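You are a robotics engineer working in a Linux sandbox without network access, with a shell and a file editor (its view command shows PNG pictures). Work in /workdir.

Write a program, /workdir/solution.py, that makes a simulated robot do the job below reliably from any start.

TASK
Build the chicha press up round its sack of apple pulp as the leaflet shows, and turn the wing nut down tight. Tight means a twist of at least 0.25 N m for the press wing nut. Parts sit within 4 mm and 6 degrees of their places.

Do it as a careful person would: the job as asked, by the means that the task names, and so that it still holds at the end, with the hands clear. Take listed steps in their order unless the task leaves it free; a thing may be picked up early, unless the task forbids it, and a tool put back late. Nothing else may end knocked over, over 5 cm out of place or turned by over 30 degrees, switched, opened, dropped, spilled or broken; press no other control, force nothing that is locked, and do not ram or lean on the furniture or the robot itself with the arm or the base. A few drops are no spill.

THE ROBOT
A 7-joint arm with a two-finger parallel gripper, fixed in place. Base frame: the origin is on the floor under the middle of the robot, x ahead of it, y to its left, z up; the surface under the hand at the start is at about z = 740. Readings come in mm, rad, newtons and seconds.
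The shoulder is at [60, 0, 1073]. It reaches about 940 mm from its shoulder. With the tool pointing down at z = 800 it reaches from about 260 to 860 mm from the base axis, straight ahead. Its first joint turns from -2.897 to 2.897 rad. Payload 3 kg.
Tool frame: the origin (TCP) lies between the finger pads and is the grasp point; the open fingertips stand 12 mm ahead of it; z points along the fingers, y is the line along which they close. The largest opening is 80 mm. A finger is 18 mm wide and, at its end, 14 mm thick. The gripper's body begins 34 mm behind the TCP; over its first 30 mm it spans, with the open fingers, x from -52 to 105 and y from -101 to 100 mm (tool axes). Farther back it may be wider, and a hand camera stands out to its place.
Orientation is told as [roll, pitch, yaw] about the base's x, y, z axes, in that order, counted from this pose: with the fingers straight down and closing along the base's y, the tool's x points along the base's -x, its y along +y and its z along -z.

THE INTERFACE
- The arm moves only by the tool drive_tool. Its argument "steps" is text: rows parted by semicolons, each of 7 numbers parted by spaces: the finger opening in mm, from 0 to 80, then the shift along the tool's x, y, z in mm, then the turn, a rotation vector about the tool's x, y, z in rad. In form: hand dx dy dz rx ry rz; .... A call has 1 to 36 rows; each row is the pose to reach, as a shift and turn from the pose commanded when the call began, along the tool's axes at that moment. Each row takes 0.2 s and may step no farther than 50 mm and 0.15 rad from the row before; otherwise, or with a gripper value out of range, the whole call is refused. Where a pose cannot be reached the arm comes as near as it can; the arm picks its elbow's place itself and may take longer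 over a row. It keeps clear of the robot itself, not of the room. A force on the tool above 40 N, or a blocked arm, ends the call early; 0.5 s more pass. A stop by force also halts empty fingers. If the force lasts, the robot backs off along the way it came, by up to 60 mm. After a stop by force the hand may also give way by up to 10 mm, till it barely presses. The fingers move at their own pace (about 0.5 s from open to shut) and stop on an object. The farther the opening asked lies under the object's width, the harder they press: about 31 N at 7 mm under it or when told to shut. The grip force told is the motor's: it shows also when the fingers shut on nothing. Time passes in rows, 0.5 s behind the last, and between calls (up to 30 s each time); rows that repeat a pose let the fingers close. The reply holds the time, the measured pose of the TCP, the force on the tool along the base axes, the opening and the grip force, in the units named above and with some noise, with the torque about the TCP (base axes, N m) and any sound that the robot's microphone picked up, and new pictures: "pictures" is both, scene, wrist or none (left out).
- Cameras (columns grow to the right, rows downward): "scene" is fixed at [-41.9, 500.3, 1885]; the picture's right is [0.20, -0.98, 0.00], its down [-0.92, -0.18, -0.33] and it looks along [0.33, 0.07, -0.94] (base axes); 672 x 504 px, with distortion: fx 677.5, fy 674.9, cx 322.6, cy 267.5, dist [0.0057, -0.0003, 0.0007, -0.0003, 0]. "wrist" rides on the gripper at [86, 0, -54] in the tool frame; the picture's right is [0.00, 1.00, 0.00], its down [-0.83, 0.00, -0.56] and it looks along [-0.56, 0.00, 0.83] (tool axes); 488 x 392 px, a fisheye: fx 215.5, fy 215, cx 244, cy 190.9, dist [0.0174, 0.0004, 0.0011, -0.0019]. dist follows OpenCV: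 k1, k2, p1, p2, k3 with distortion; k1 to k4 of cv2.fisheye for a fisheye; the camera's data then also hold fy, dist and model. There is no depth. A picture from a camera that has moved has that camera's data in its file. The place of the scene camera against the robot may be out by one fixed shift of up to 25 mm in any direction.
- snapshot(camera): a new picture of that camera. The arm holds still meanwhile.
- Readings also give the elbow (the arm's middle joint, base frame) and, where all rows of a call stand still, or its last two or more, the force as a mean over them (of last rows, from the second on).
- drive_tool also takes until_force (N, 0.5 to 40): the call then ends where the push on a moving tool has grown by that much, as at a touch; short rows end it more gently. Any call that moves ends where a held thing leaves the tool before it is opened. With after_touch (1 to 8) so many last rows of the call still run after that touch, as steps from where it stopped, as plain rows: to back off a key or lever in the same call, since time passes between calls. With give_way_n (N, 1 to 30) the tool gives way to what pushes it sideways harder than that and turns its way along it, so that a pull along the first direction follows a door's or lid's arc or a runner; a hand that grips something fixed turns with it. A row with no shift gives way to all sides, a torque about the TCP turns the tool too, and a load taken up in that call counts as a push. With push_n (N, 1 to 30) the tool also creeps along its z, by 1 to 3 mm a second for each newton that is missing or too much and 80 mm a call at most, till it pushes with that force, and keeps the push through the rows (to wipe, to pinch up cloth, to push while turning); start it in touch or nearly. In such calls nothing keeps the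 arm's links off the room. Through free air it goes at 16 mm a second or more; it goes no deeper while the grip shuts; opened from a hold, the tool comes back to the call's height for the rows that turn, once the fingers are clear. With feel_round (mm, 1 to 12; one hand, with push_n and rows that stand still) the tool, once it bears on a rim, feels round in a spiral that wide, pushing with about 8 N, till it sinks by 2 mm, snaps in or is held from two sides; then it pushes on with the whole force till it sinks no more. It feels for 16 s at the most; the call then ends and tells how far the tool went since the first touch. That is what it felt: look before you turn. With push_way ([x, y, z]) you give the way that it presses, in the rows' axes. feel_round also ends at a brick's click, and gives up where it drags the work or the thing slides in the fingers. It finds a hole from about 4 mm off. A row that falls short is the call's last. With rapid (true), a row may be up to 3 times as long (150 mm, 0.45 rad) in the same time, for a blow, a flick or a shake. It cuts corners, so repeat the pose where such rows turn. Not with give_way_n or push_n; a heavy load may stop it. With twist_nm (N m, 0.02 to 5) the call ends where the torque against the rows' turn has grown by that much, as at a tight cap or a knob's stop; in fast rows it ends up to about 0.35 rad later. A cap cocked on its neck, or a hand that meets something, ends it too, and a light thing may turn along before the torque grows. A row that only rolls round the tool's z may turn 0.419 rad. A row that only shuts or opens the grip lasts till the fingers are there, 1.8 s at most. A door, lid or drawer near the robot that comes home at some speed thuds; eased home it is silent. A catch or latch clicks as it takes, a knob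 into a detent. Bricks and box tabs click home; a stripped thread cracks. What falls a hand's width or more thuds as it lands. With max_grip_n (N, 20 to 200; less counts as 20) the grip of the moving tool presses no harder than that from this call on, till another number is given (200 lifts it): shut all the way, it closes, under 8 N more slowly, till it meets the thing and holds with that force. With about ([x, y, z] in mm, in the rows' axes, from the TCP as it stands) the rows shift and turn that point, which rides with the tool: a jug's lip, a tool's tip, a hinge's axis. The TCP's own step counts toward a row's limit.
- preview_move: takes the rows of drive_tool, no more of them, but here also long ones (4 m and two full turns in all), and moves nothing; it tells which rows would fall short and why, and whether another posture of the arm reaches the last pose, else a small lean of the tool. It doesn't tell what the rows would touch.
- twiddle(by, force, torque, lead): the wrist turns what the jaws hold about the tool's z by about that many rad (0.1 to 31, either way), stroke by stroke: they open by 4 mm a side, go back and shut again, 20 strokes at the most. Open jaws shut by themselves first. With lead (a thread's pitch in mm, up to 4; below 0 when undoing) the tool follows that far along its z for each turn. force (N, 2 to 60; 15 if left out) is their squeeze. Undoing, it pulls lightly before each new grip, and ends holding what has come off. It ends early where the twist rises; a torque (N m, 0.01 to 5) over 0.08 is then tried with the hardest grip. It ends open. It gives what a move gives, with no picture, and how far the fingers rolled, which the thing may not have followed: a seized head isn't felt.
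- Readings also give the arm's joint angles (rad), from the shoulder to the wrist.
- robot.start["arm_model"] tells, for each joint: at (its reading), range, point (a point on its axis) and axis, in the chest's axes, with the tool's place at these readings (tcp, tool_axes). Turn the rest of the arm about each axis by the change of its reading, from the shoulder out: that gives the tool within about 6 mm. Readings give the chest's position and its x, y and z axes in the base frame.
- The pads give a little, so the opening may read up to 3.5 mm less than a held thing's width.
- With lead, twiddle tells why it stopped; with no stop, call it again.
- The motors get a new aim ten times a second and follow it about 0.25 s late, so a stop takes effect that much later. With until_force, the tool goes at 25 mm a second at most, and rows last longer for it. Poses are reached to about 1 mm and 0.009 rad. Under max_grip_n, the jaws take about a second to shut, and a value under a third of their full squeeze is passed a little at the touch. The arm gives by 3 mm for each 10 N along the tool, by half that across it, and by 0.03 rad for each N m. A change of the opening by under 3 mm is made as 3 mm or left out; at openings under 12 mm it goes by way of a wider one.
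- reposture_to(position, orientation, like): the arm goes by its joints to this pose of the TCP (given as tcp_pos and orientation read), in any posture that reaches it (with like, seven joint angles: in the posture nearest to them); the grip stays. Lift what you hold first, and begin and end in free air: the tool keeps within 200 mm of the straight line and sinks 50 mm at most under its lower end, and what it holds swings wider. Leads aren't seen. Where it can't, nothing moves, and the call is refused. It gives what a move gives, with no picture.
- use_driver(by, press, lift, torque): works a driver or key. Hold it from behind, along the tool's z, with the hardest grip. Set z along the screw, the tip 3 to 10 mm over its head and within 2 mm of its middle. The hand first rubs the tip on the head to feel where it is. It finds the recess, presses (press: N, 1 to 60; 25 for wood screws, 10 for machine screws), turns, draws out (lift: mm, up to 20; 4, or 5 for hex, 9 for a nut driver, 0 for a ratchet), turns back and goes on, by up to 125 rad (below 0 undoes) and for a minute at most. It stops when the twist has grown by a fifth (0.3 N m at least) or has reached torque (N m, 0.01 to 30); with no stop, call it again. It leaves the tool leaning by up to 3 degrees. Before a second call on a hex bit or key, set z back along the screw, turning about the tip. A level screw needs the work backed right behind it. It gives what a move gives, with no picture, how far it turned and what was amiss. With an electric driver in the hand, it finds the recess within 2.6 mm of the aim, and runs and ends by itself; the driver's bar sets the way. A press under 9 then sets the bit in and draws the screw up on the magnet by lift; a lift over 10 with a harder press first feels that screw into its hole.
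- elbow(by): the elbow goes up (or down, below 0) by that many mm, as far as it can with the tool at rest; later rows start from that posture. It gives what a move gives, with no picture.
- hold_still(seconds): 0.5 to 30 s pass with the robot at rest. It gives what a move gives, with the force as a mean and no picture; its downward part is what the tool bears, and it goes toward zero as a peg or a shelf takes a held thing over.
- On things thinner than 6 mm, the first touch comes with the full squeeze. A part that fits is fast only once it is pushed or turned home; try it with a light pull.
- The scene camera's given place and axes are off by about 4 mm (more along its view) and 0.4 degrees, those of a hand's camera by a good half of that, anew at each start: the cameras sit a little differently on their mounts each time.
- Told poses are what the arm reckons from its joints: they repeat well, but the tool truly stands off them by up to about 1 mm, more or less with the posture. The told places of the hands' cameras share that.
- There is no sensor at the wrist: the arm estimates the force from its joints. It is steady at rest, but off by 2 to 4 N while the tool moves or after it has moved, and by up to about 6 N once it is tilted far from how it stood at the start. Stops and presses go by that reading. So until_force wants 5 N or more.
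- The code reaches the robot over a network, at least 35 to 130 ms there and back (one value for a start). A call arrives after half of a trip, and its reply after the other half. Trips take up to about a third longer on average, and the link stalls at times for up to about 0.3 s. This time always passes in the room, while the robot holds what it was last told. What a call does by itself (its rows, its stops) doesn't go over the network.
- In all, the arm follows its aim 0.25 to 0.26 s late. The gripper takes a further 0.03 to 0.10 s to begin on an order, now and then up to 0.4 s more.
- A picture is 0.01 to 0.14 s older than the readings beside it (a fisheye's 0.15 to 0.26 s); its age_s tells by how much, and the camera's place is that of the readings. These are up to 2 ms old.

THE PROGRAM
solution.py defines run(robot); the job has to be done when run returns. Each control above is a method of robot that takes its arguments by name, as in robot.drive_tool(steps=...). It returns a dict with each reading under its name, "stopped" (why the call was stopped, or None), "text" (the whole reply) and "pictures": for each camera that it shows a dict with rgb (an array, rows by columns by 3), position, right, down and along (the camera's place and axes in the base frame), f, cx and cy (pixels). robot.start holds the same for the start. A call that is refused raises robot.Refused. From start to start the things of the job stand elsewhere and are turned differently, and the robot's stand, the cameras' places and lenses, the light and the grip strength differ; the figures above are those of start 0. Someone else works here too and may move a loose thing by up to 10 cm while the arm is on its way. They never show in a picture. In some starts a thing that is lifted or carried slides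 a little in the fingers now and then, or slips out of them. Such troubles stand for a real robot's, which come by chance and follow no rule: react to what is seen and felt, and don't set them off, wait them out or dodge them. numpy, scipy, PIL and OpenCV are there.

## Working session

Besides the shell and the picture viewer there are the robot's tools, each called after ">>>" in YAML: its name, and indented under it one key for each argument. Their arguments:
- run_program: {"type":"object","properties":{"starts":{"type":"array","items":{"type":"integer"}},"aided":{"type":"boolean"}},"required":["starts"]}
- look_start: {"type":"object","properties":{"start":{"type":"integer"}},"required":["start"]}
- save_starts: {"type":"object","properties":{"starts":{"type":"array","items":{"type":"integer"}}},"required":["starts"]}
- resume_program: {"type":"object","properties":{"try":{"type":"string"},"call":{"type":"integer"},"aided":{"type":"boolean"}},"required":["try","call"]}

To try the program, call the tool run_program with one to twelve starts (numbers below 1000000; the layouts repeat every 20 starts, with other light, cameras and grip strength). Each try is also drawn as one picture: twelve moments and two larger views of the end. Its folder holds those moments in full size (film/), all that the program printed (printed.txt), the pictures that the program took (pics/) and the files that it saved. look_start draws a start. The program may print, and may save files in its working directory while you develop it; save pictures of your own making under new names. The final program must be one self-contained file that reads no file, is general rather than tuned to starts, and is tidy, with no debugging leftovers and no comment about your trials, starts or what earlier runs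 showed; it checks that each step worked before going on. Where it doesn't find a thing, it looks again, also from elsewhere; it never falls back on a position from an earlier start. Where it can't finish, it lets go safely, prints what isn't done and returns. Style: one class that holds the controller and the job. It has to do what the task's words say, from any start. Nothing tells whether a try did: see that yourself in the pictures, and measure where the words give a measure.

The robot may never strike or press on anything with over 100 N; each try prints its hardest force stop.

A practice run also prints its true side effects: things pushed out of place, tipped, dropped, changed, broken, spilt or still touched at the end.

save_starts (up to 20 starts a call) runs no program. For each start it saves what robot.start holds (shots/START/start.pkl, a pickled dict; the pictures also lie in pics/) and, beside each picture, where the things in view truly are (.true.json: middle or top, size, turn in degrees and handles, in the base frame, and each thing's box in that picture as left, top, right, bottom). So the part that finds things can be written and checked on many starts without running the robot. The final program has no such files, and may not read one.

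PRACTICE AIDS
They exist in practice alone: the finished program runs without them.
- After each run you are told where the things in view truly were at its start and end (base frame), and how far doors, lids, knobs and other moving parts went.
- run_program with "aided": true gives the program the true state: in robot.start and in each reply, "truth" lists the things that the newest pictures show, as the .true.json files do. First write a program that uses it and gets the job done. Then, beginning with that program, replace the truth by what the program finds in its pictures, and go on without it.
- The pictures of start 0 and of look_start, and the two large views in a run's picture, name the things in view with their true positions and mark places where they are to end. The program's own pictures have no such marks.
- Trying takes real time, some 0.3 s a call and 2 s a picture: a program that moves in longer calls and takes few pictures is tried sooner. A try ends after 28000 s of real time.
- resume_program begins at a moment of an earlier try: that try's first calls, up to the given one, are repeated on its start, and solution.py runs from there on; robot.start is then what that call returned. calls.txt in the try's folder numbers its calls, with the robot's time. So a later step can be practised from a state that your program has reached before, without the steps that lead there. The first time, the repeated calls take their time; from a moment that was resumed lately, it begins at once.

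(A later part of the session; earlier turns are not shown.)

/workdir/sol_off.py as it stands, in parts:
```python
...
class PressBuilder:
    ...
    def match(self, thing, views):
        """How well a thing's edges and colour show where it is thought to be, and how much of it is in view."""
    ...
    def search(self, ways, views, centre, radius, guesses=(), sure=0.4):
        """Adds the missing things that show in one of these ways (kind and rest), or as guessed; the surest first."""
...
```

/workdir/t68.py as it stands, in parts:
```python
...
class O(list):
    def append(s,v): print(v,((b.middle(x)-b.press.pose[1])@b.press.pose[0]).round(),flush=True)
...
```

View /workdir/v/a.png

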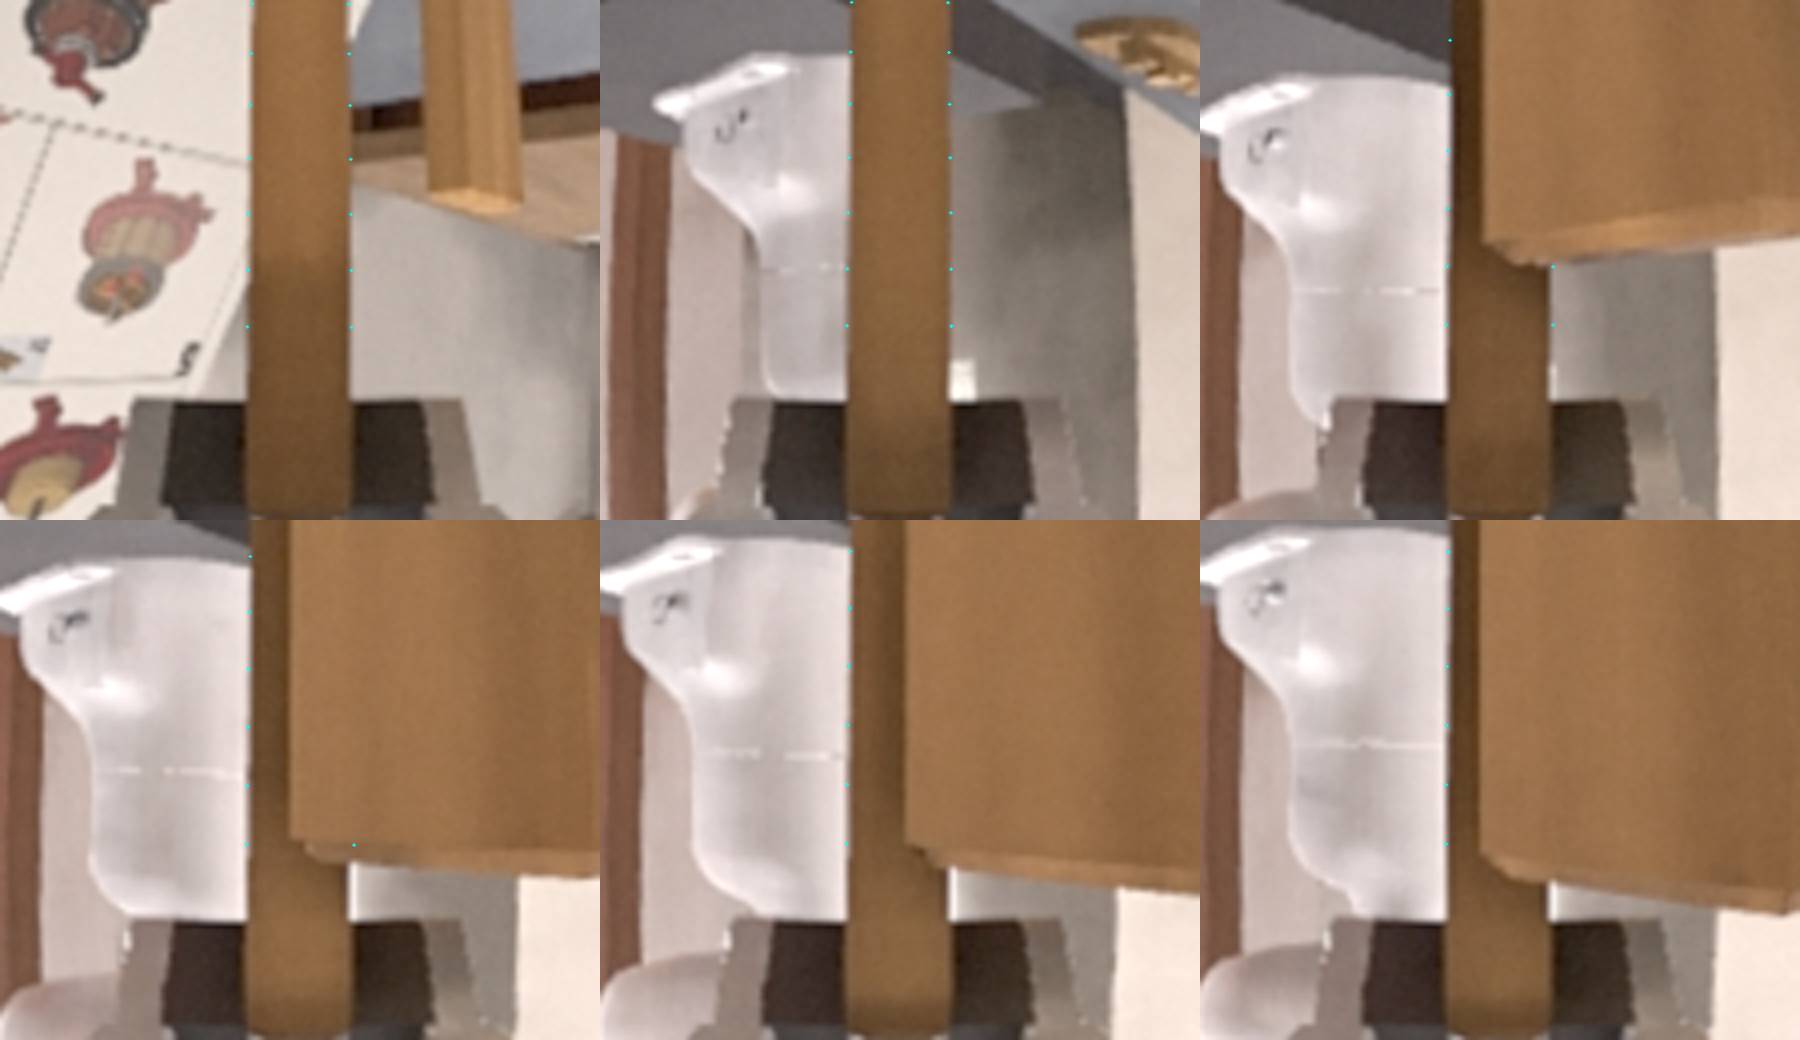

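```bash
cd /workdir && cat > t73.py <<'EOF'
import glob,re,collections
import numpy as np
S=collections.defaultdict(list)
for f in sorted(glob.glob('runs/02[8]_*/log.txt')+glob.glob('runs/03[137]_*/log.txt')):
    cur=None
    for l in open(f):
        if l.startswith('PICK'):
            m=re.match(r'PICK (\w+) \[[^]]*\] +(park|tip \d+)? *cost ([\d.]+) w(\d+) open \d+ tilt (\d+)/(\d+)',l)
            cur=dict(f=f[5:-8],kind=m[1],park=m[2],w=int(m[4]),tilt=int(m[6]),holds=[],call=l.split('call')[1].split()[0],bad='') 
            if not m[2]: S[m[1],cur['w']].append(cur)
        elif cur and l.startswith('   hold'):
            v=[np.array(x.split(),float) for x in re.findall(r'\[([-\d\. e]+)\]',l)[:2]]
            t=re.search(r"array\(\[([^]]*)\]\), [-\d.]+, (\d+)\)\]",l)
            cur['holds'].append((v[1][1],np.linalg.norm(np.array(t[1].split(','),float)[:2]) if t else np.nan))
        elif cur and '!!' in l: cur['bad']=cur['bad'] or l.split('|')[0][5:45]
for k,v in S.items():
    base=3 if k[0] in('stave','plate','block') else 2
    print(k,len(v),'retries',sum(len(c['holds'])>base for c in v),'bad',[(c['f'],c['bad']) for c in v if 'sit' in c['bad'] or 'stick' in c['bad']])
for c in S['stave',11]: print(c['f'],c['call'],c['tilt'],' '.join('%.1f/%.1f'%h for h in c['holds']),c['bad'])
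EOF
python t73.py
```

```text
('stave', 32) 472 retries 3 bad [('037_start175', 'put the stave sticks 21 mm above its pla'), ('037_start175', 'check_seats a stave does not sit in its ')]
('hoop', 18) 48 retries 2 bad []
('plate', 18) 104 retries 0 bad []
('block', 22) 93 retries 1 bad []
('washer', 56) 51 retries 2 bad []
('nut', 36) 45 retries 2 bad []
('stave', 11) 44 retries 3 bad [('031_start135', 'check_seats a stave does not sit in its '), ('037_start175', 'check_seats a stave does not sit in its '), ('037_start175', 'put the stave sticks 20 mm above its pla')]
028_start107 189 45 -0.8/1.0 -0.2/0.8 -0.8/0.9 
028_start109 160 45 0.2/1.8 -0.1/2.2 0.2/2.2 
028_start111 127 30 0.1/3.1 0.1/0.9 -0.8/1.1 
028_start111 219 45 0.4/1.8 -0.0/0.5 -0.2/0.8 
028_start111 252 45 -0.2/1.3 -0.0/1.6 -0.1/1.9 
028_start113 274 60 -0.6/0.1 -0.7/1.4 0.2/1.1 
028_start118 181 45 0.2/2.2 -0.2/1.8 -0.1/1.9 
028_start118 213 45 -1.2/1.6 -0.1/1.8 -0.1/1.8 
028_start60 203 45 -1.8/0.3 -0.3/1.0 -0.3/0.4 
028_start88 159 45 -0.2/1.1 0.1/1.7 -0.0/1.1 
031_start120 262 45  pick the stave did not get through (stop
031_start125 106 30 -0.4/2.3 0.3/1.8 0.5/1.3 
031_start129 270 45 -1.3/0.4 0.0/1.3 -0.0/0.5 
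031_start129 1198 45 -1.4/1.8 -1.0/0.4 -0.1/0.6 
031_start130 111 45 0.3/1.5 0.2/0.7 0.4/1.0 
031_start130 257 45 -0.8/0.7 -0.1/1.0 0.1/0.6 
031_start130 295 60 0.8/3.5 -1.0/1.1 -0.2/1.8 
031_start135 237 45 -1.7/0.8 0.0/0.4 0.1/0.5 
031_start135 273 45 -0.3/1.9 0.2/1.7 -15.1/18.4 -1.6/18.0 -0.9/20.2 check_seats a stave does not sit in its 
033_start120 574 45 -1.6/1.0 -0.7/1.3 -0.0/0.7 
033_start125 57 30 -0.4/1.8 0.2/2.0 0.4/1.6 
033_start129 177 45 -1.8/0.4 -0.2/0.6 0.1/0.6 
033_start135 173 45 -1.2/0.2 -0.0/0.7 0.1/0.6 
033_start135 215 45 -0.7/0.4 -0.6/1.3 -0.4/1.4 
033_start147 170 45 -1.3/1.7 -0.4/0.8 0.0/1.5 
033_start148 145 45 0.7/0.9 -1.3/0.7 0.3/0.3 
033_start151 112 30  pick the stave did not get through (stop
033_start151 146 30 0.1/1.8 0.1/1.5 0.9/0.2 
033_start151 236 45 -0.5/1.3 -3.2/0.7 -0.6/0.2 
033_start151 260 45 -1.0/0.9 0.6/0.2 -0.4/0.6 
033_start158 179 45 -1.4/0.0 -0.1/0.5 0.0/0.2 
033_start158 198 45  pick the stave did not get through (stop
037_start120 271 45 -1.8/0.5 0.3/0.1 -0.7/1.2 
037_start160 218 45 -1.4/2.8 -0.2/0.6 -0.2/0.8 
037_start162 197 45 -1.5/1.1 -0.1/1.4 -0.2/2.1 
037_start165 57 30 0.2/2.0 0.1/1.3 0.6/1.1 
037_start167 181 45 -2.2/0.5 -0.1/1.5 0.1/0.7 
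037_start169 191 45 -0.4/0.4 1.3/0.8 -0.1/0.5 
037_start169 222 45 0.7/0.8 0.1/0.4 -0.1/0.3 
037_start175 157 45 -0.9/1.2 -0.1/0.6 3.8/3.9 1.2/4.9 1.3/7.2 -0.0/7.1 check_seats a stave does not sit in its 
037_start175 369 30 1.0/0.8 0.1/0.7 0.6/1.5 0.9/2.9 0.4/2.6 -0.7/1.7 0.1/1.6 1.2/3.7 -1.1/2.3 0.4/2.8 -1.2/0.5 0.3/0.8 -1.7/0.8 put the stave sticks 20 mm above its pla
037_start175 497 45 -1.1/2.2 -0.2/2.7 -0.2/1.7 
037_start178 223 45 -1.0/0.8 0.0/0.6 -0.0/0.1 
037_start178 239 45 -1.5/0.6 -0.4/0.5 -0.2/0.6 
```

```bash
cd /workdir && ls && wc -l src/*.py && cat src/40_plan.py
```

```text
base.pkl
build.sh
cam.py
cases.py
col.py
dev_a.py
dev_b.py
dev_c.py
dev_d1.py
dev_dr.py
dev_drop.py
dev_h.py
dev_log.py
dev_nut.py
dev_r.py
dev_survey.py
dev_truth.py
e1.py
e2.py
e3.py
e_drag.py
e_fix.py
e_tidy.py
ed.py
explib.py
fk.py
lg.sh
lint.py
log.txt
m1.py
m2.py
m3.py
meas.py
o1.txt
o2.txt
off.py
old_survey_solution.py
ortho.py
p1.py
p2.py
p3.py
pics
runs
shots
sol_off.py
solution.py
src
src_bak1
src_bak10
src_bak2
src_bak3
src_bak4
src_bak5
src_bak6
src_bak7
src_bak8
src_bak9
start0
t1.py
t10.py
t11.py
t12.py
t13.py
t14.py
t15.py
t16.py
t17.py
t18.py
t19.py
t2.py
t20.py
t21.py
t22.py
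t23.py
t24.py
t25.py
t26.py
t27.py
t3.py
t30.py
t31.py
t32.py
t33.py
t34.py
t35.py
t36.py
t37.py
t38.py
t39.py
t4.py
t40.py
t41.py
t42.py
t43.py
t44.py
t45.py
t46.py
t47.py
t48.py
t49.py
t5.py
t50.py
t51.py
t52.py
t53.py
t54.py
t55.py
t56.py
t57.py
t58.py
t59.py
t6.py
t60.py
t61.py
t62.py
t63.py
t64.py
t65.py
t66.py
t67.py
t68.py
t69.py
t7.py
t70.py
t71.py
t72.py
t73.py
t8.py
t9.py
v
   347 src/00_head.py
   254 src/10_arm.py
   291 src/20_vision.py
   257 src/30_search.py
   306 src/40_plan.py
   157 src/45_survey.py
   530 src/50_job.py
  2142 total
    # ------------------------------------------------------------------ planning

    def lay_out(self):
        """Where the parts go, in the leaflet's order."""
        def place(kind, angle, at, outward, way, leeway, drops=(0,)):
            facing = self.press.pose[0] @ turn(angle * Z)
            return Place(kind, [(facing, self.press.pose[1] + facing @ at)], way, leeway, facing @ outward, drops)
        pockets, halves = np.array([-2, -3, -4, 5, 4, -1, 0, 1, 2, 3]) * np.pi / 5, (-np.pi / 2, np.pi / 2)
        wings = heading(self.press.pose[1] - self.shoulder) - heading(self.press.pose[0][:, 0]) + 1.2
        return [
            *(place('stave', a + np.pi / 2, (0, -POCKET_RADIUS, POCKET_FLOOR + STAVE_LENGTH / 2), -Y,
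                    [(50, 42), (3, 40), (0, 28)], 18, (0, *np.arange(7, 16, 1.2))) for a in pockets),
            place('hoop', 0, (0, 0, HOOP_SEAT), X, [(0, 25)], 11, (1, 3, 6, 8)),
            *(place('plate', a, (0, 0, SACK_TOP), Y, [(8, 60), (1, 52)], 6) for a in halves),
            *(place('block', a, (21, 0, NOTCH_FLOOR + 22.5), X, [(6, 20), (0, 15)], 3.5) for a in halves),
            place('washer', 0, (0, 0, WASHER_TOP - 6), X, [(0, SPINDLE_TOP - WASHER_TOP + 19)], 20),
            place('nut', wings, (0, 0, THREAD_START), X, [(0, 19)], 4)]

    def reach_table(self, kind, options, poses, levelling=0.0):
        """The tool poses of these grasps on a part in these poses, with a first cost for each.

        With levelling, the hand is held more level by that angle, and the part turns as the fingers shut.
        """
        symmetry = self.grasps[kind][1]
        part_axes = np.concatenate([axes @ symmetry for axes, _ in poses])
        part_origins = np.repeat([origin for _, origin in poses], len(symmetry), 0)
        axes = part_axes @ np.array([g.pose[0] for g in options])[:, None]
        points = np.einsum('sij,gj->gsi', part_axes, [g.pose[1] for g in options]) + part_origins
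        if levelling:
            slopes = np.clip(np.arcsin(0.999 * axes[..., 2, 1:2]), -levelling, levelling)
            axes = turn((slopes * unit(np.cross(Z, axes[..., 1]))).reshape(-1, 3)).reshape(axes.shape) @ axes
        tilt = np.arccos(np.clip(-axes[..., 2, 2], -1, 1))
        usable = (tilt < 1.15) & (abs(axes[..., 2, 1]) < 0.8)
        lowest = points[..., 2] + TIP * axes[..., 2, 2] - 9 * abs(axes[..., 2, 0]) - TABLE
        body = (axes[usable][:, 2] @ corners(hand_solids(0)[6:]).T).min(1) + points[usable][:, 2] + 2 - TABLE
        lowest[usable] = np.minimum(lowest[usable], body)
        usable &= lowest > -15
        costs = np.full(tilt.shape, np.inf)
        costs[usable] = 4 * tilt[usable] ** 2 + np.max([self.posture(axes[usable], points[usable] + rise * Z).strain
                                                        for rise in (0, 80)], 0)
        return Record(axes=axes, points=points, costs=costs, lowest=lowest, options=options,
                      part_axes=part_axes, part_origins=part_origins)

    @staticmethod
    def above(pose, rise):
        """A tool pose raised, at first along the steepest way that open fingers come off a part."""
        closing = pose[0][:, 1]
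        return shifted(pose, min(rise, 28) * unit(Z - closing[2] * closing) + max(rise - 28, 0) * Z)

    def tightness(self, pose, opening, cloud, ease=0.0):
        """The cost of the gaps that the hand keeps at a pose and on its way up from there."""
        cloud = cloud[((cloud - pose[1]) ** 2 @ (1, 1, 1) < 420 ** 2) & (cloud[:, 2] > pose[1][2] - 100)]
        least = np.inf
        for rises in ((0,), (12, 28, 50, 80)):
            swept = np.vstack([cloud + pose[1] - self.above(pose, rise)[1] for rise in rises])
            least = np.minimum(least, self.room(pose, opening, swept))
            if least[0] < 0.75 - ease or least[1] < 2 - ease:
                return np.inf
        fingers, hand = least
        return 0.4 * max(0, 4 - fingers) + 3 * max(0, 0.75 - fingers) + 0.3 * (max(0, 9 - hand) + max(0, 5.5 - hand))

    def blindness(self, tool, part, pose):
        """The share of a part, in this pose, that other things hide from the hand camera."""
        points = part.shape.skin[:16, :3] @ pose[0].T + pose[1]
        camera = Record(position=compose(tool, self.lens)[1])
        return self.hidden(camera, points, [t for t in self.things if t is not part]).mean()

    def wariness(self, tool):
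        """The cost of a tool pose near those at which something went wrong."""
        return 4 * sum(np.linalg.norm(at - tool[1]) < 40 and (axes * tool[0]).sum() > 2.97 for axes, at in self.mishaps)

    def best_stance(self, part, table, index, cloud, spreads, drops, limit, ease=0.0):
        """The cheapest way to have the hand at one grasp of a part: tool pose, part pose, opening and drop."""
        best, width = Record(cost=np.inf), table.options[index].width
        for k in np.argsort(table.costs[index]):
            tool, pose = (table.axes[index, k], table.points[index, k]), (table.part_axes[k], table.part_origins[k])
            if table.costs[index, k] >= min(best.cost, limit):
                break
            if table.lowest[index, k] + max(drops) < 1.5 - ease:
                continue
            least = table.costs[index, k] + self.wariness(tool)
            least += 8 * self.blindness(shifted(tool, 25 * Z), part, shifted(pose, 25 * Z)) ** 2
            for rank, opening in enumerate(np.minimum(np.add(width, spreads), 80)):
                for drop in drops[::-1]:
                    cost = least + 0.8 * rank + 0.02 * drop ** 2
                    if cost < min(best.cost, limit):
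                        cost += self.tightness(shifted(tool, drop * Z), opening, cloud, ease)
                    if cost < min(best.cost, limit):
                        best = Record(cost=cost, tool=tool, part=pose, opening=opening, drop=drop)
                    if cost == np.inf:
                        break
        return best

    def plans(self, part, places, levelling=0.0):
        """The cheapest way to take a part to each of these places in turn, where there is one."""
        grips, spreads = self.grasps[part.kind][0], (26, 18) if levelling else (13, 7)
        pick, others = self.reach_table(part.kind, grips, [part.pose], levelling), self.cloud([part])
        everything = np.vstack([others, self.points_on(part) - Z])
        costs, starts = np.array([g.cost for g in grips]) + pick.costs.min(1), {}
        for place in places:
            indices, best, limit = np.flatnonzero(costs < place.limit), None, place.limit
            if not len(indices):
                continue
            put = self.reach_table(part.kind, [grips[k] for k in indices], place.poses)
            for bound, row, k in sorted(zip(costs[indices] + put.costs.min(1), itertools.count(), indices)):
                if bound >= limit:
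                    break
                if k not in starts:
                    starts[k] = self.best_stance(part, pick, k, everything, spreads, (0,), 2 * AWKWARD)
                    costs[k] = grips[k].cost + starts[k].cost
                end = self.best_stance(part, put, row, others, place.spreads, place.drops, limit - costs[k])
                if costs[k] + end.cost < limit:
                    limit = costs[k] + end.cost
                    best = Record(part=part, place=place, grasp=grips[k], start=starts[k], end=end, cost=limit)
            if best:
                yield best

    def stance_with_held(self, place):
        """How to have the held part at a place, as it now sits in the fingers; None where that can't be done."""
        part, grasp = self.held.part, Record(pose=inverse(self.held.pose), width=self.held.width)
        table = self.reach_table(part.kind, [grasp], place.poses)
        end = self.best_stance(part, table, 0, self.cloud(), place.spreads, place.drops, 2 * AWKWARD, 1.5)
        return end if np.isfinite(end.cost) else None

    def points_on(self, thing):
        return thing.shape.cloud @ thing.pose[0].T + thing.pose[1]

    def from_press(self, points):
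        return np.linalg.norm((points - self.press.pose[1])[..., :2], axis=-1)

    def lying_on(self, part):
        """The loose parts that lie on this one or over it."""
        found = []
        for other in self.loose_parts():
            if self.middle(other)[2] > self.middle(part)[2] and np.linalg.norm(other.pose[1] - part.pose[1]) < 200:
                below = self.points_on(other)[:, None] - np.outer(np.arange(8, 60, 6), Z)
                if min(gap_to(s, (below - part.pose[1]) @ part.pose[0]).min() for s in part.shape.solids) < -1.4:
                    found.append(other)
        return found

    def comfort(self, points, cloud):
        """How good points on the table are for taking a part: in easy reach, off tall things, nooks and the edge."""
        tall = cKDTree(cloud[cloud[:, 2] > TABLE + 60, :2]).query(points[..., :2])[0]
        radius = np.linalg.norm(points[..., :2] - self.shoulder[:2], axis=-1)
        nooks = sum(np.maximum(60 - np.linalg.norm((points - nook)[..., :2], axis=-1), 0) for nook in self.nooks)
        stretch = np.maximum(abs(radius - 525) - 60, 0)
        return 0.5 * (np.minimum(tall, 190) - nooks - self.hazard(points)) - 0.4 * stretch

    def open_spots(self, part):
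        """A few points on the table, among those seen to bear things, where a part can be taken with ease."""
        hull = cv2.convexHull(np.array(self.seen_on_table, np.float32))
        cells = self.grid(self.press.pose[1], 600, 20)
        cells = cells[[cv2.pointPolygonTest(hull, (x, y), True) > 10 for x, y, _ in cells]]
        cloud = self.cloud([part])
        room = cKDTree(cloud[:, :2]).query(cells[:, :2])[0] - part.shape.span
        merit = (2 * np.minimum(room, 40) + self.comfort(cells, cloud)
                 - 0.03 * np.linalg.norm(cells[:, :2] - part.pose[1][:2], axis=1))
        spots = []
        while len(spots) < 3 and np.isfinite(merit).any():
            spots.append(cells[merit.argmax()])
            merit[(np.linalg.norm(cells - spots[-1], axis=1) < 110) | (room < 10)] = -np.inf
        return spots

    @staticmethod
    def on_table(part, spot, turns):
        """Poses of a part, turned in these ways, that touch the table with its middle over a spot."""
        return [(axes, np.r_[(spot - axes @ part.shape.middle)[:2], TABLE - (part.shape.cloud @ axes[2]).min()])
                for axes in turns]

    def stands(self, part):
        """Whether a part is the right way up."""
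        return (part.pose[0] @ self.grasps[part.kind][1])[:, 2, 2].max() > 0.95

    def parkings(self, part, place, rests=None):
        """Ways to set a part down in the open, those first from which it is easiest to bring to its place."""
        now = abs(part.pose[0][2]).argmax()
        rests = sorted(rests or part.shape.rests, key=lambda rest: (rest[2, 2] < 0.5, abs(rest[2]).argmax() == now))
        for rest, spot in itertools.product(rests, self.open_spots(part)):
            spin = heading(spot - self.shoulder)
            if rest[2, 2] > 0.5:
                spin += heading(place.poses[0][0][:, 0]) - heading(place.poses[0][1] - self.shoulder)
            else:
                spin -= heading(rest[:, part.shape.long_axis])
            for spins in ([spin], spin + np.arange(1, 12) * np.pi / 6):
                poses = self.on_table(part, spot, turn(np.outer(spins, Z)) @ rest)
                yield Place(part.kind, poses, [(0, 15)], 4, limit=2 * AWKWARD)

    def tippings(self, part, tilts=(20, 40, 55, 70, 90, 120, 150, 180)):
        """Ways to set a part down tilted, so that it tips over by itself; the most upright ones come first."""
        spins, spots = turn(np.outer(np.arange(8) * np.pi / 4, Z)), self.open_spots(part)[:2]
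        ways = [X] if part.kind in ('hoop', 'washer') else [X, Y, -X, -Y]
        for tilt, spot in itertools.product(np.radians(tilts), spots):
            poses = self.on_table(part, spot, np.concatenate([spins @ turn(tilt * way) for way in ways]))
            yield Place(part.kind, poses, [(0, 25)], 20, spreads=(45, 25, 10), limit=2.5 * AWKWARD, tilted=True)

    def helps(self, part, pose, place):
        """Whether a part in this pose would be out of the way, fit to go to its place, or at least to be stood up."""
        if part.kind != place.kind:
            return True
        before, part.pose = part.pose, pose
        stands = () if self.stands(part) else self.parkings(part, place, part.shape.rests[:1])
        found = any(self.plans(part, itertools.chain([place], stands)))
        part.pose = before
        return found

    def moves(self, parts, place):
        """Plans that bring one of these parts to a place, then those that bring one to where it is easier to take."""
        for part in parts:
            if part.kind == place.kind:
                yield from self.plans(part, [place])
        for levelling, part in itertools.product((0, 0.35), parts):
            for plan in self.plans(part, self.parkings(part, place), levelling):
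                if self.helps(part, plan.end.part, place):
                    yield plan
        for tilts in ((20, 40, 55, 70), (90, 120, 150, 180)):
            for part, levelling in itertools.product(parts, (0, 0.35)):
                yield from self.plans(part, self.tippings(part, tilts), levelling)

    def pushes(self, part):
        """Shifts by which a part can slide, a short one and the best one each way; the most freeing come first."""
        others, centre, found = self.cloud([part]), self.middle(part), []
        least = min(6, self.clearance(part.shape, part.pose, others) - 1.5)
        lengthwise = part.pose[0][:, part.shape.long_axis]
        for direction in turn(np.outer(heading(lengthwise) + np.arange(24) * np.pi / 12, Z)) @ X:
            if sum(np.linalg.norm(at - centre) < 40 and way @ direction > 0.8 for at, way in self.jams) > 1:
                continue
            shifts = np.array(list(itertools.takewhile(
                lambda shift: self.clearance(part.shape, shifted(part.pose, shift), others) > least
                and self.hazard(centre + shift) < max(MARGIN / 2, self.hazard(centre)),
                np.outer(np.arange(10, 111, 10), direction))))[2:]
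            if len(shifts):
                gains = 2 * self.comfort(centre + shifts, others) + 0.25 * shifts @ direction
                gains += 15 * abs(direction @ lengthwise) ** 8
                found += [(gains[k], shifts[k]) for k in {0, gains.argmax()}]
        return [shift for _, shift in sorted(found, key=lambda pair: -pair[0])]

    def behind(self, part, axes, direction, high):
        """Where shut fingers with these axes stand just behind a part, at its foot or half way up."""
        body, centre = self.points_on(part), self.middle(part)
        bottom, backs = body[:, 2].min(), np.outer(np.arange(0, 130, 5), direction)
        tip = centre[2] if high else bottom + np.clip(0.3 * (centre[2] - bottom), 3, 10)
        point = np.r_[centre[:2], tip + 9 * abs(axes[2, 0]) + 14.5 * abs(axes[2, 1])] - TIP * axes[:, 2]
        local = (body[::3] + backs[:, None] - point) @ axes
        gaps = np.min([gap_to(s, local).min(1) for s in hand_solids(0)[:7]], 0)
        return point - backs[np.flatnonzero(np.r_[True, gaps[1:-1] < 7])[-1] + 1]

    def on_top(self, part, axes, aside):
        """Where shut fingers with these axes bear on a part, so far from its middle."""
        eye = Record(position=self.middle(part) + aside + 100 * Z)
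        point = eye.position - min(self.depths(eye, -Z[None], [part])[0], 100) * Z
        return point - axes @ (*np.clip(-200 * axes[2, :2], (-9, -14), (9, 14)), TIP)

    def shove_with(self, part, shift, cloud, angles, contact, limit):
        """The shove by shut fingers that are leant (two angles) and spun in this way, if it costs less than a limit.

        The contact tells whether they drag the part, and then where along it; or else whether they push it high up.
        """
        (drags, where), direction = contact, unit(shift)
        axes = turn(angles * (1, 1, 0)) @ turn((heading(direction) + angles[2]) * Z) @ DOWN
        if drags:
            aside = where * part.shape.span * part.pose[0][:, part.shape.long_axis]
            start, cost = (axes, self.on_top(part, axes, aside)), np.linalg.norm(np.cross(aside, direction)) / 20
        else:
            start, cost = (axes, self.behind(part, axes, direction, where)), abs(np.sin(2 * angles[2])) + 3 * where
        end = shifted(start, shift + (0 if drags else 8) * direction)
        way = [start, end, *(self.above(end if drags else start, rise) for rise in (20, 50, 80)),
               *(self.above(start, rise) for rise in (30, 80) if drags),
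               *((axes, point) for point in between(start[1], end[1], 25))]
        arm = self.posture(*map(np.array, zip(*way)), 693)
        cost += angles[:2] @ angles[:2] + self.wariness(start)
        cost += min(arm.strain.max(), 10 + max(arm.reach.max() - 700, 0) / 2)
        least, total = np.inf, cost
        for pose in itertools.takewhile(lambda _: total < limit, way):
            least = np.minimum(least, self.room(pose, 0, cloud))
            total = cost + np.maximum((3.5, 5) - least, 0) @ (3, 2)
        shove = Record(cost=total, part=part, start=start, end=end, shift=shift, angles=angles, contact=contact)
        return shove if total < limit else None

    def shove_for(self, part, shift):
        """Where shut fingers start and end to push a part so far, or else to drag it; None where they have no room."""
        cloud, is_low = self.cloud([part]), self.points_on(part)[:, 2].max() < TABLE + 50
        cloud = cloud[np.linalg.norm((cloud - self.middle(part))[:, :2], axis=1) < 450]
        leans = [0 * X] + [tilt * turn(k * np.pi / 4 * Z) @ X for tilt in (0.25, 0.55) for k in range(8)]
        for contacts in ([(False, 0), (False, 1)], [(True, where) for where in (0, 0.8, -0.8) if is_low]):
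            found = []
            for spin in np.outer(np.arange(4) * np.pi / 2, Z):
                best = Record(cost=40)
                for contact, lean in itertools.product(contacts, leans):
                    best = self.shove_with(part, shift, cloud, lean + spin, contact, best.cost) or best
                for spread in np.geomspace(0.2, 0.03, 40 * (2 < best.cost < 40)):
                    angles = best.angles + spread * self.random.normal(size=3)
                    best = self.shove_with(part, shift, cloud, angles, best.contact, best.cost) or best
                found.append(best)
            if (best := min(found, key=lambda shove: shove.cost)).cost < 9:
                return best
        return None

    def plan_shove(self, part, place):
        """The push that frees a part, or else the one that gives it most room; or None."""
        first = None
        for shove in itertools.islice(filter(None, (self.shove_for(part, shift) for shift in self.pushes(part))), 6):
            shove.frees = self.helps(part, shifted(part.pose, shove.shift), place)
            if shove.frees:
                return shove
            first = first or shove
        return first
```

```bash
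cd /workdir && sed -n 1,420p src/50_job.py
```

```text
    # ------------------------------------------------------------------ handling parts

    def track(self, part, views):
        """Refits a part that is about to be taken."""
        before = part.pose
        self.fit(part, views, FLAT if self.lies_flat(part) else FREE / 2, (5, 3, 2, 1.5))
        if self.rating(part, views[-1:]) < 0.3 or np.linalg.norm(part.pose[1] - before[1]) > 6:
            part.pose = before
            self.forget(part)
            self.phantoms.append(part)
            raise Trouble(f'the {part.kind} is not where it was')

    def pick(self, plan):
        part, grip, views = plan.part, compose(inverse(plan.start.part), plan.start.tool), []
        part.pose = plan.start.part
        self.travel(self.above(plan.start.tool, 80), plan.start.opening)
        for rise in (28, 0):
            views.append(self.look())
            self.track(part, views)
            goal = self.above(compose(part.pose, grip), rise)
            touched = self.drive([goal, goal], 5, until_force=7)
            if touched and (rise or np.linalg.norm(self.tool[1] - goal[1]) > 2.5):
                raise Trouble(f'the fingers met something on their way to the {part.kind}')
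        if touched:
            self.drive([shifted(self.tool, Z)], 5)
        else:
            self.settle(goal)
        self.grip(part, inverse(plan.grasp.pose), plan.grasp.width)
        self.lift(goal)
        self.check_hold()

    def lift(self, pose):
        """Raises the held part from where the tool has gripped it in this pose. In the margins it is kept low."""
        aside = self.way_out(pose)
        way = [shifted(self.above(pose, 4), aside)] if aside.any() else []
        for rise in (7, 32):
            way.append(shifted(self.above(pose, rise), aside))
            while (inward := self.way_in(way[-1])).any():
                way.append(shifted(way[-1], inward))
                aside = aside + inward
        self.carry([*way, shifted(way[-1], 18 * Z)], 14)

    def way_out(self, pose):
        """The shift that draws the held part out from under whatever is over it."""
        cloud = self.cloud()

        def gap(shift):
            return min(self.free_gap(shifted(self.above(pose, rise), shift), cloud) for rise in range(4, 80, 8))
        if gap(0 * X) > -1.5:
            return 0 * X
        shifts = [0 * X] + [length * turn(k * np.pi / 4 * Z) @ X for length in (15, 30, 45) for k in range(8)]
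        return max(shifts, key=lambda shift: min(gap(shift), 3) - 0.03 * np.linalg.norm(shift))

    def way_in(self, pose):
        """A level shift, through free air, that takes the held part toward the safe middle of the table."""
        cloud, (axes, origin) = self.cloud(), compose(pose, self.held.pose)
        centre = origin + axes @ self.held.part.shape.middle

        def is_free(shift):
            way = [shifted(pose, step) for step in (*between(0 * X, shift, 10), *(shift + np.outer((0, 22, 44), Z)))]
            return self.posture(*way[-1]).strain < 3 and all(self.free_gap(step, cloud) > 6 for step in way)
        shifts = [0 * X] + [length * turn(k * np.pi / 6 * Z) @ X for length in (30, 60, 90) for k in range(12)]
        shifts.sort(key=lambda shift: 0.4 * np.linalg.norm(shift) + self.hazard(centre + shift))
        return next(shift for shift in shifts if not shift.any() or is_free(shift))

    def grip(self, part, pose, width):
        """Shuts the fingers on a part that has this pose in the tool's frame."""
        before = self.asked
        self.set_opening(0)
        if not -5 < self.opening - width < 4:
            self.set_opening(before)
            raise Trouble(f'the fingers did not close on the {part.kind}')
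        self.held = Record(part=part, pose=pose, width=width)

    def let_go(self, opening, rise=50):
        self.held = None
        self.set_opening(opening)
        self.drive([self.above(self.tool, 28), self.above(self.tool, rise)], 14)

    def carry(self, poses, pace, **limits):
        if self.drive(poses, pace, **limits):
            raise Trouble(f'the {self.held.part.kind} did not get through ({self.reply["stopped"]})')

    def still_holds(self):
        return self.opening > self.held.width - 6

    def check_hold(self):
        """Finds how the held part sits in the fingers."""
        if not self.still_holds():
            raise Trouble(f'the {self.held.part.kind} slipped out of the fingers')
        part, views = self.held.part, [self.look()]
        starts, tries = [part.pose, part.pose, *self.swung_poses(part, views)], []
        for k, pose in enumerate(starts):
            part.pose = pose
            self.fit(part, views, IN_HAND, (14, 10, 7, 5, 3, 2, 1.5) if k == 1 else (4, 3, 2, 1.5), self.tool)
            match = self.match(part, views)
            edges = match.edges - (0, 0.05, 0.17)[min(k, 2)] * max(1, np.sqrt(20 / (match.amount + 1)))
            if k < 2 or match.amount > 12:
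                tries.append((edges + 0.2 * match.colour, -k, edges, match.amount, part.pose))
        edges, amount, part.pose = max(tries)[2:]
        if edges < 0.33 and amount > 12:
            self.hunt(part, views, IN_HAND * (2, 1, 2, 1, 3, 1), self.tool)
        self.held.pose = compose(inverse(self.tool), part.pose)

    def swung_poses(self, part, views):
        """The likeliest poses of a held part that has slid down and swung round between the pads."""
        (_, closing, along), pads = self.tool[0].T, self.tool[1] + 6 * self.tool[0][:, 2]
        down = unit(closing[2] * closing - Z + 0.01 * along)
        poses = [compose((turn(angle * closing), pads), shifted(part.pose, slide * down - pads))
                 for angle in np.linspace(-1.3, 1.3, 53) for slide in (0, 3, 6, 9)]
        scores = self.rate_poses(part.kind, *map(np.array, zip(*poses)), views, 150)
        return [poses[k] for k in np.argsort(-scores)[:4]]

    def tool_for(self, place, end, offset, rise, aside=0):
        """The tool's pose that has the held part so far out from its place, and so far above it."""
        return compose(shifted(end.part, offset * np.array(place.outward) + rise * Z + aside), inverse(self.held.pose))

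    def insert(self, place, end):
        """Brings the held part down into a place, feeling round for the way in where it sticks."""
        part, way = self.held.part, np.array(place.way)
        loose = self.cloud([thing for thing in self.things if thing.place or thing is self.press])
        while way[0, 1] < 125 and len(way) > 2 and self.free_gap(self.tool_for(place, end, *way[0]), loose) < 12:
            way[:-1, 1] += 20
        self.travel(self.tool_for(place, end, *way[0]))
        self.check_hold()
        if len(way) > 1:
            self.carry([self.tool_for(place, end, *step) for step in (*way, way[-1])], 5, until_force=8)
            self.check_hold()
        offset, start = way[-1]
        for aside in [0, *(turn(k * 2.4 * Z) @ place.outward * (1.2 + 0.25 * k) for k in range(8))]:
            self.settle(self.tool_for(place, end, offset, start, aside))
            self.drive([self.tool_for(place, end, offset, end.drop or -4, aside)] * 2, 2.5, until_force=7)
            rise = part.pose[1][2] - end.part[1][2]
            if rise < place.leeway:
                return
            start = rise + 3
            self.carry([shifted(self.tool, 3 * Z)], 5)
            self.check_hold()
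        raise Trouble(f'the {part.kind} sticks {rise:.0f} mm above its place')

    def put(self, place):
        """Puts the held part in a place; tells whether its hold allowed that."""
        end = self.stance_with_held(place)
        if end is None:
            return False
        part = self.held.part
        self.insert(place, end)
        if place is self.places[-1]:
            self.turn_nut()
        else:
            part.pose = end.part
        self.let_go(end.opening)
        if place.tilted:
            self.find_again(part)
        return True

    def find_again(self, part, shift=0):
        """Takes the hand off a part that has been set moving, and sees how it has come to rest."""
        self.back_off()
        self.forget(part)
        self.inspect(self.middle(part) + shift, 150)

    def set_aside(self, place):
        """Sets the held part down in the open."""
        part = self.held.part
        if not any(map(self.put, itertools.chain(self.parkings(part, place), self.tippings(part)))):
            raise Trouble(f'there is no way to set the {part.kind} down')

    def shove(self, plan):
        """Pushes or drags a part that the fingers can't get round out into the open."""
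        part, drags = plan.part, plan.contact[0]
        self.nooks.append(self.middle(part))
        self.travel(self.above(plan.start, 80), 0)
        self.track(part, [self.look()])
        touched = self.drive([self.above(plan.start, 28), shifted(plan.start, -4 * drags * Z)], 5, until_force=7)
        if touched and (not drags or self.tool[1][2] > plan.start[1][2] + 8):
            raise Trouble(f'the fingers met something on their way to the {part.kind}')
        start = shifted(self.tool, -2 * drags * Z)
        if self.drive([start, shifted(start, plan.end[1] - plan.start[1])], 5, until_force=10):
            self.mishaps.append(plan.start)
            self.jams.append((self.middle(part) + self.tool[1] - start[1], unit(plan.shift)))
        shift = self.tool[1] - start[1]
        if not drags:
            self.drive([shifted(self.tool, -6 * unit(shift))], 5)
            self.drive([plan.start], 5, until_force=7)
        self.find_again(part, shift)

    def back_off(self):
        rise = np.clip(TABLE + LOOKOUT - self.tool[1][2], 28, 110)
        self.drive([self.above(self.tool, 28), self.above(self.tool, rise)], 14)

    # ------------------------------------------------------------------ checking seats

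    def seat_of(self, part, place):
        """The pose in which a part would sit in a place, turned most like it is now."""
        axes, origin = place.poses[0]
        options = axes @ self.grasps[part.kind][1]
        axes = options[(options * part.pose[0]).sum((1, 2)).argmax()]
        if part.kind in ('hoop', 'washer', 'nut'):
            axes = turn((heading(part.pose[0][:, 0]) - heading(axes[:, 0])) * Z) @ axes
        return axes, origin

    def misfit(self, part, place):
        """How far a part is from its seat in a place, as a share of the 4 mm and 6 degrees that are allowed."""
        axes, origin = self.seat_of(part, place)
        play = PLAY.get(part.kind, 1)
        error = (self.middle(part) - axes @ part.shape.middle - origin) / (play, play, 1.25)
        return max(np.linalg.norm(error) / 4, angle_between(part.pose[0], axes) / np.radians(6))

    def shows(self, part, views):
        return self.exposure(part, views) > 0.17

    def seems_seated(self, part, views, tolerance):
        seat = part.pose
        self.fit(part, views, FREE / 2, (5, 3, 2, 1.5))
        seated = self.match(part, views).edges > 0.33 and self.misfit(part, part.place) < tolerance
        part.pose = seat
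        return seated

    def is_pinned(self, part):
        """Whether a part is hidden, and kept in its place, by one that came later."""
        cover = dict(stave='hoop', plate='washer').get(part.kind)
        return any(other.kind == cover and self.from_press(other.pose[1]) < 25 for other in self.things)

    def placed_parts(self, views):
        """The parts on the press that these views can tell about."""
        return [part for part in self.things if part.place and not self.is_pinned(part) and self.shows(part, views)]

    def unseated(self, views, tolerance):
        return [part for part in self.placed_parts(views) if not self.seems_seated(part, views, tolerance)]

    def press_views(self):
        return self.circle(self.press.pose[1] + SACK_TOP * Z, 5, 255)

    def examine(self, places, views):
        """Looks on the press for the parts that are missing, first in these places."""
        guesses = [self.thing(place.kind, place.poses[0]) for place in places if self.missing(place.kind)]
        for part in guesses:
            part.score = self.hunt(part, views, FREE)
            if part.score > 0.33 and self.place_of(part) and self.is_real(part, views):
                self.things.append(part)
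        for _ in range(2):
            self.search([(kind, None) for kind in self.grasps], views, self.press.pose[1], 140, guesses)
        for part in filter(self.place_of, self.loose_parts()):
            part.place = self.place_of(part)
            part.pose = self.seat_of(part, part.place)

    def place_of(self, part):
        """The open place in which a part sits, if any."""
        places = [place for place in self.open_places() if place.kind == part.kind]
        return next((place for place in places if self.misfit(part, place) < 0.8), None)

    def survey_press(self):
        """Settles by close views which parts sit in their places, centres them, and finds what else lies there."""
        views = self.press_views()
        for part in self.loose_parts():
            if self.from_press(self.middle(part)) < 100:
                self.forget(part)
        self.examine(self.open_places()[:1], views)
        for part in self.unseated(views, 0.8):
            self.forget(part)
            self.examine([part.place], views)
        for beyond in (1, 2, 3):
            if self.strays() or not sum(self.centre(part, views, beyond) for part in self.placed_parts(views)):
                break
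            views = self.press_views()

    def check_seats(self, newest):
        """Makes sure that the newest part, and those of its kind before it, sit where they were put."""
        views, count = [self.look()], len(self.open_places())
        shown = [part for part in self.placed_parts(views) if part.kind == newest.kind]
        if (newest.kind in PLAY or not any(part is newest for part in shown)
                or not all(self.seems_seated(part, views, 0.65) for part in shown)):
            self.survey_press()
        if len(self.open_places()) > count:
            raise Trouble(f'a {self.open_places()[0].kind} does not sit in its place')

    def centre(self, part, views, beyond):
        """Moves a part to the middle of the play that its place leaves it; tells whether that was needed."""
        if part.kind not in PLAY:
            return False
        seat, middle = part.pose, self.middle(part)
        self.fit(part, views, FLAT / 3, (7, 5, 3, 2, 1.5))
        error = self.middle(part) - middle
        needed = np.linalg.norm(error) > 2.1 or angle_between(part.pose[0], seat[0]) > 0.06
        with contextlib.suppress(Trouble):
            if needed and part.kind == 'hoop':
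                self.nudge_hoop(part, unit(error), np.linalg.norm(error) + beyond)
            elif needed:
                self.shift_home(part)
        part.pose = seat
        return needed

    def nudge_hoop(self, hoop, out, distance):
        """Pushes the hoop's wall inward with the back of a finger."""
        point, cloud = hoop.pose[1] + (77.5 + 14.5 + 40) * out + (5 + TIP) * Z, self.cloud()
        starts = [(turn((heading(out) + side) * Z) @ DOWN, point + 8 * out) for side in (-np.pi / 2, np.pi / 2)]
        costs = [self.posture(*start).strain + self.tightness(start, 80, cloud) for start in starts]
        if np.isfinite(min(costs)):
            start = starts[np.argmin(costs)]
            self.travel(self.above(start, 40), 80)
            if not self.drive([start, start], 5, until_force=7):
                self.drive([(start[0], point - distance * out)] * 2, 2, until_force=12)
            self.drive([start, self.above(start, 40)], 10)

    def shift_home(self, part):
        """Grips a part that sits a little off its place, and moves it there."""
        plan = next(self.plans(part, [part.place]), None)
        if plan is None:
            return
        start, part.pose = plan.start.tool, plan.start.part
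        home = compose(self.seat_of(part, part.place), plan.grasp.pose)
        self.travel(self.above(start, 50), plan.start.opening)
        try:
            if not self.drive([self.above(start, 28), start, start], 5, until_force=7):
                self.settle(start)
                self.grip(part, inverse(plan.grasp.pose), plan.grasp.width)
                self.drive([shifted(start, 1.5 * Z), shifted(home, 1.5 * Z), home, home], 2, until_force=10)
        finally:
            self.let_go(plan.start.opening)

    # ------------------------------------------------------------------ the wing nut

    def spin_round(self, angle, step, **limits):
        """Turns the tool clockwise round the spindle, so far in each row; tells whether it was stopped."""
        axes, arm = self.tool[0], (self.tool[1] - self.press.pose[1]) * (1, 1, 0)
        angles = np.linspace(0, angle, int(np.ceil(abs(angle) / step)) + 1)[1:37]
        return self.send([np.r_[(turn(-a * Z) @ arm - arm) @ axes, -a * axes[2]] for a in angles], **limits)

    def turn_nut(self):
        """Turns the held nut, with a light push, as far as the wrist goes; tells whether it met resistance."""
        return self.spin_round(max(self.roll_range[1] - 1.05 - self.joints[6], 0.5), 0.12, push_n=6, twist_nm=0.3)

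    def find_wings(self, nut):
        """Finds how the nut is turned and how high it sits; tells by how much that turn is not the expected one."""
        views, expected = [self.look()], heading(nut.pose[0][:, 0])
        origin = np.r_[self.press.pose[1][:2], nut.pose[1][2]]
        tries = []
        for angle in expected + np.linspace(-np.pi / 2, np.pi / 2, 49):
            nut.pose = turn(angle * Z), origin
            tries.append((self.rating(nut, views), angle))
        nut.pose = turn(max(tries)[1] * Z), origin
        self.fit(nut, views, np.array([0, 0, 2, 0, 0, 0.2]))
        if self.match(nut, views).edges < 0.3:
            raise Trouble('the wing nut does not show on the spindle')
        return abs(wrap(heading(nut.pose[0][:, 0]) - expected))

    def straddle(self, nut, opening, lead):
        """Lowers the fingers on both sides of the hub, turned so far toward the wings, with the wrist wound back."""
        azimuth = heading(nut.pose[1] - self.shoulder)
        pose = turn((azimuth + (heading(nut.pose[0][:, 0]) - lead - azimuth) % np.pi) * Z) @ DOWN, nut.pose[1] + 18 * Z
        self.travel(shifted(pose, 30 * Z), opening)
        if self.drive([pose, pose], 6, until_force=7):
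            raise Trouble('the fingers met the wings of the nut')
        self.settle(pose)

    def run_down(self, nut):
        """Gives the nut a stroke by its hub, which slips in the fingers before it can be overdone."""
        self.straddle(nut, 50, 0)
        self.grip(nut, compose(inverse(self.tool), nut.pose), 36)
        resisted = self.turn_nut()
        self.let_go(50, 36)
        return resisted

    def push_wings(self, nut):
        """Pushes the wings round with open fingers, in small steps; tells whether the nut took the full twist."""
        self.straddle(nut, 70, 0.95)
        idle, twists = self.reply['wrist_torque'][2], [0.0, 0.0]
        while min(twists[-2:]) < TWIST and len(twists) < 40 and self.joints[6] < self.roll_range[1] - 0.5:
            self.spin_round(0.04, 0.02)
            twists.append(self.reply['wrist_torque'][2] - idle)
        self.spin_round(-0.15, 0.04)
        self.let_go(70, 36)
        return min(twists[-2:]) >= TWIST

    def tighten(self, nut):
        """Runs the nut down till its strokes stall on the washer, and then turns it tight."""
        stalls, resisted = 0, False
        for _ in range(40):
            try:
                stalls = stalls + 1 if self.find_wings(nut) > 0.3 or resisted else 0
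                if stalls and nut.pose[1][2] < TABLE + WASHER_TOP + min(3 + 1.5 * stalls, 7.5):
                    if self.push_wings(nut):
                        return
                    self.find_wings(nut)
                resisted = self.run_down(nut)
            except self.setbacks as trouble:
                print(f'Trying again: {trouble}.')
                self.let_go(max(self.asked, 50))
                self.visit([self.vantage(nut.pose[1], self.random.uniform(-1, 2.5), 270)])
                self.straighten()
        raise Failure('the wing nut does not get tight')

    # ------------------------------------------------------------------ the job

    def open_places(self):
        return [place for place in self.places if not any(thing.place is place for thing in self.things)]

    def look_for(self, kind):
        """Searches table and press for what is missing of a kind: once, or from ever new sides if there is no other."""
        for leniency in (0, 0.03, 0.06, 0.09, 0.12)[:1 if self.loose_parts(kind) else None]:
            if self.missing(kind):
                self.take_stock(self.tour(self.random.uniform(-1.5, 1.5)), leniency)
            if self.missing(kind):
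                self.survey_press()
        if self.missing(kind) and not self.loose_parts(kind):
            raise Failure(f'a {kind} is nowhere to be found')

    def strays(self):
        """The loose parts that lie on the press and in the way."""
        return [part for part in self.loose_parts() if (self.from_press(self.points_on(part)) < 78).any()]

    def candidates(self, place):
        """The parts to move next: those in the way on the press, else those of the place's kind."""
        def rank(part):
            return not self.stands(part), self.from_press(self.middle(part))
        parts = sorted(self.loose_parts(place.kind), key=rank)
        return self.strays() or [part for part in parts if not self.lying_on(part)] or [
            other for part in parts for other in self.lying_on(part)]
```

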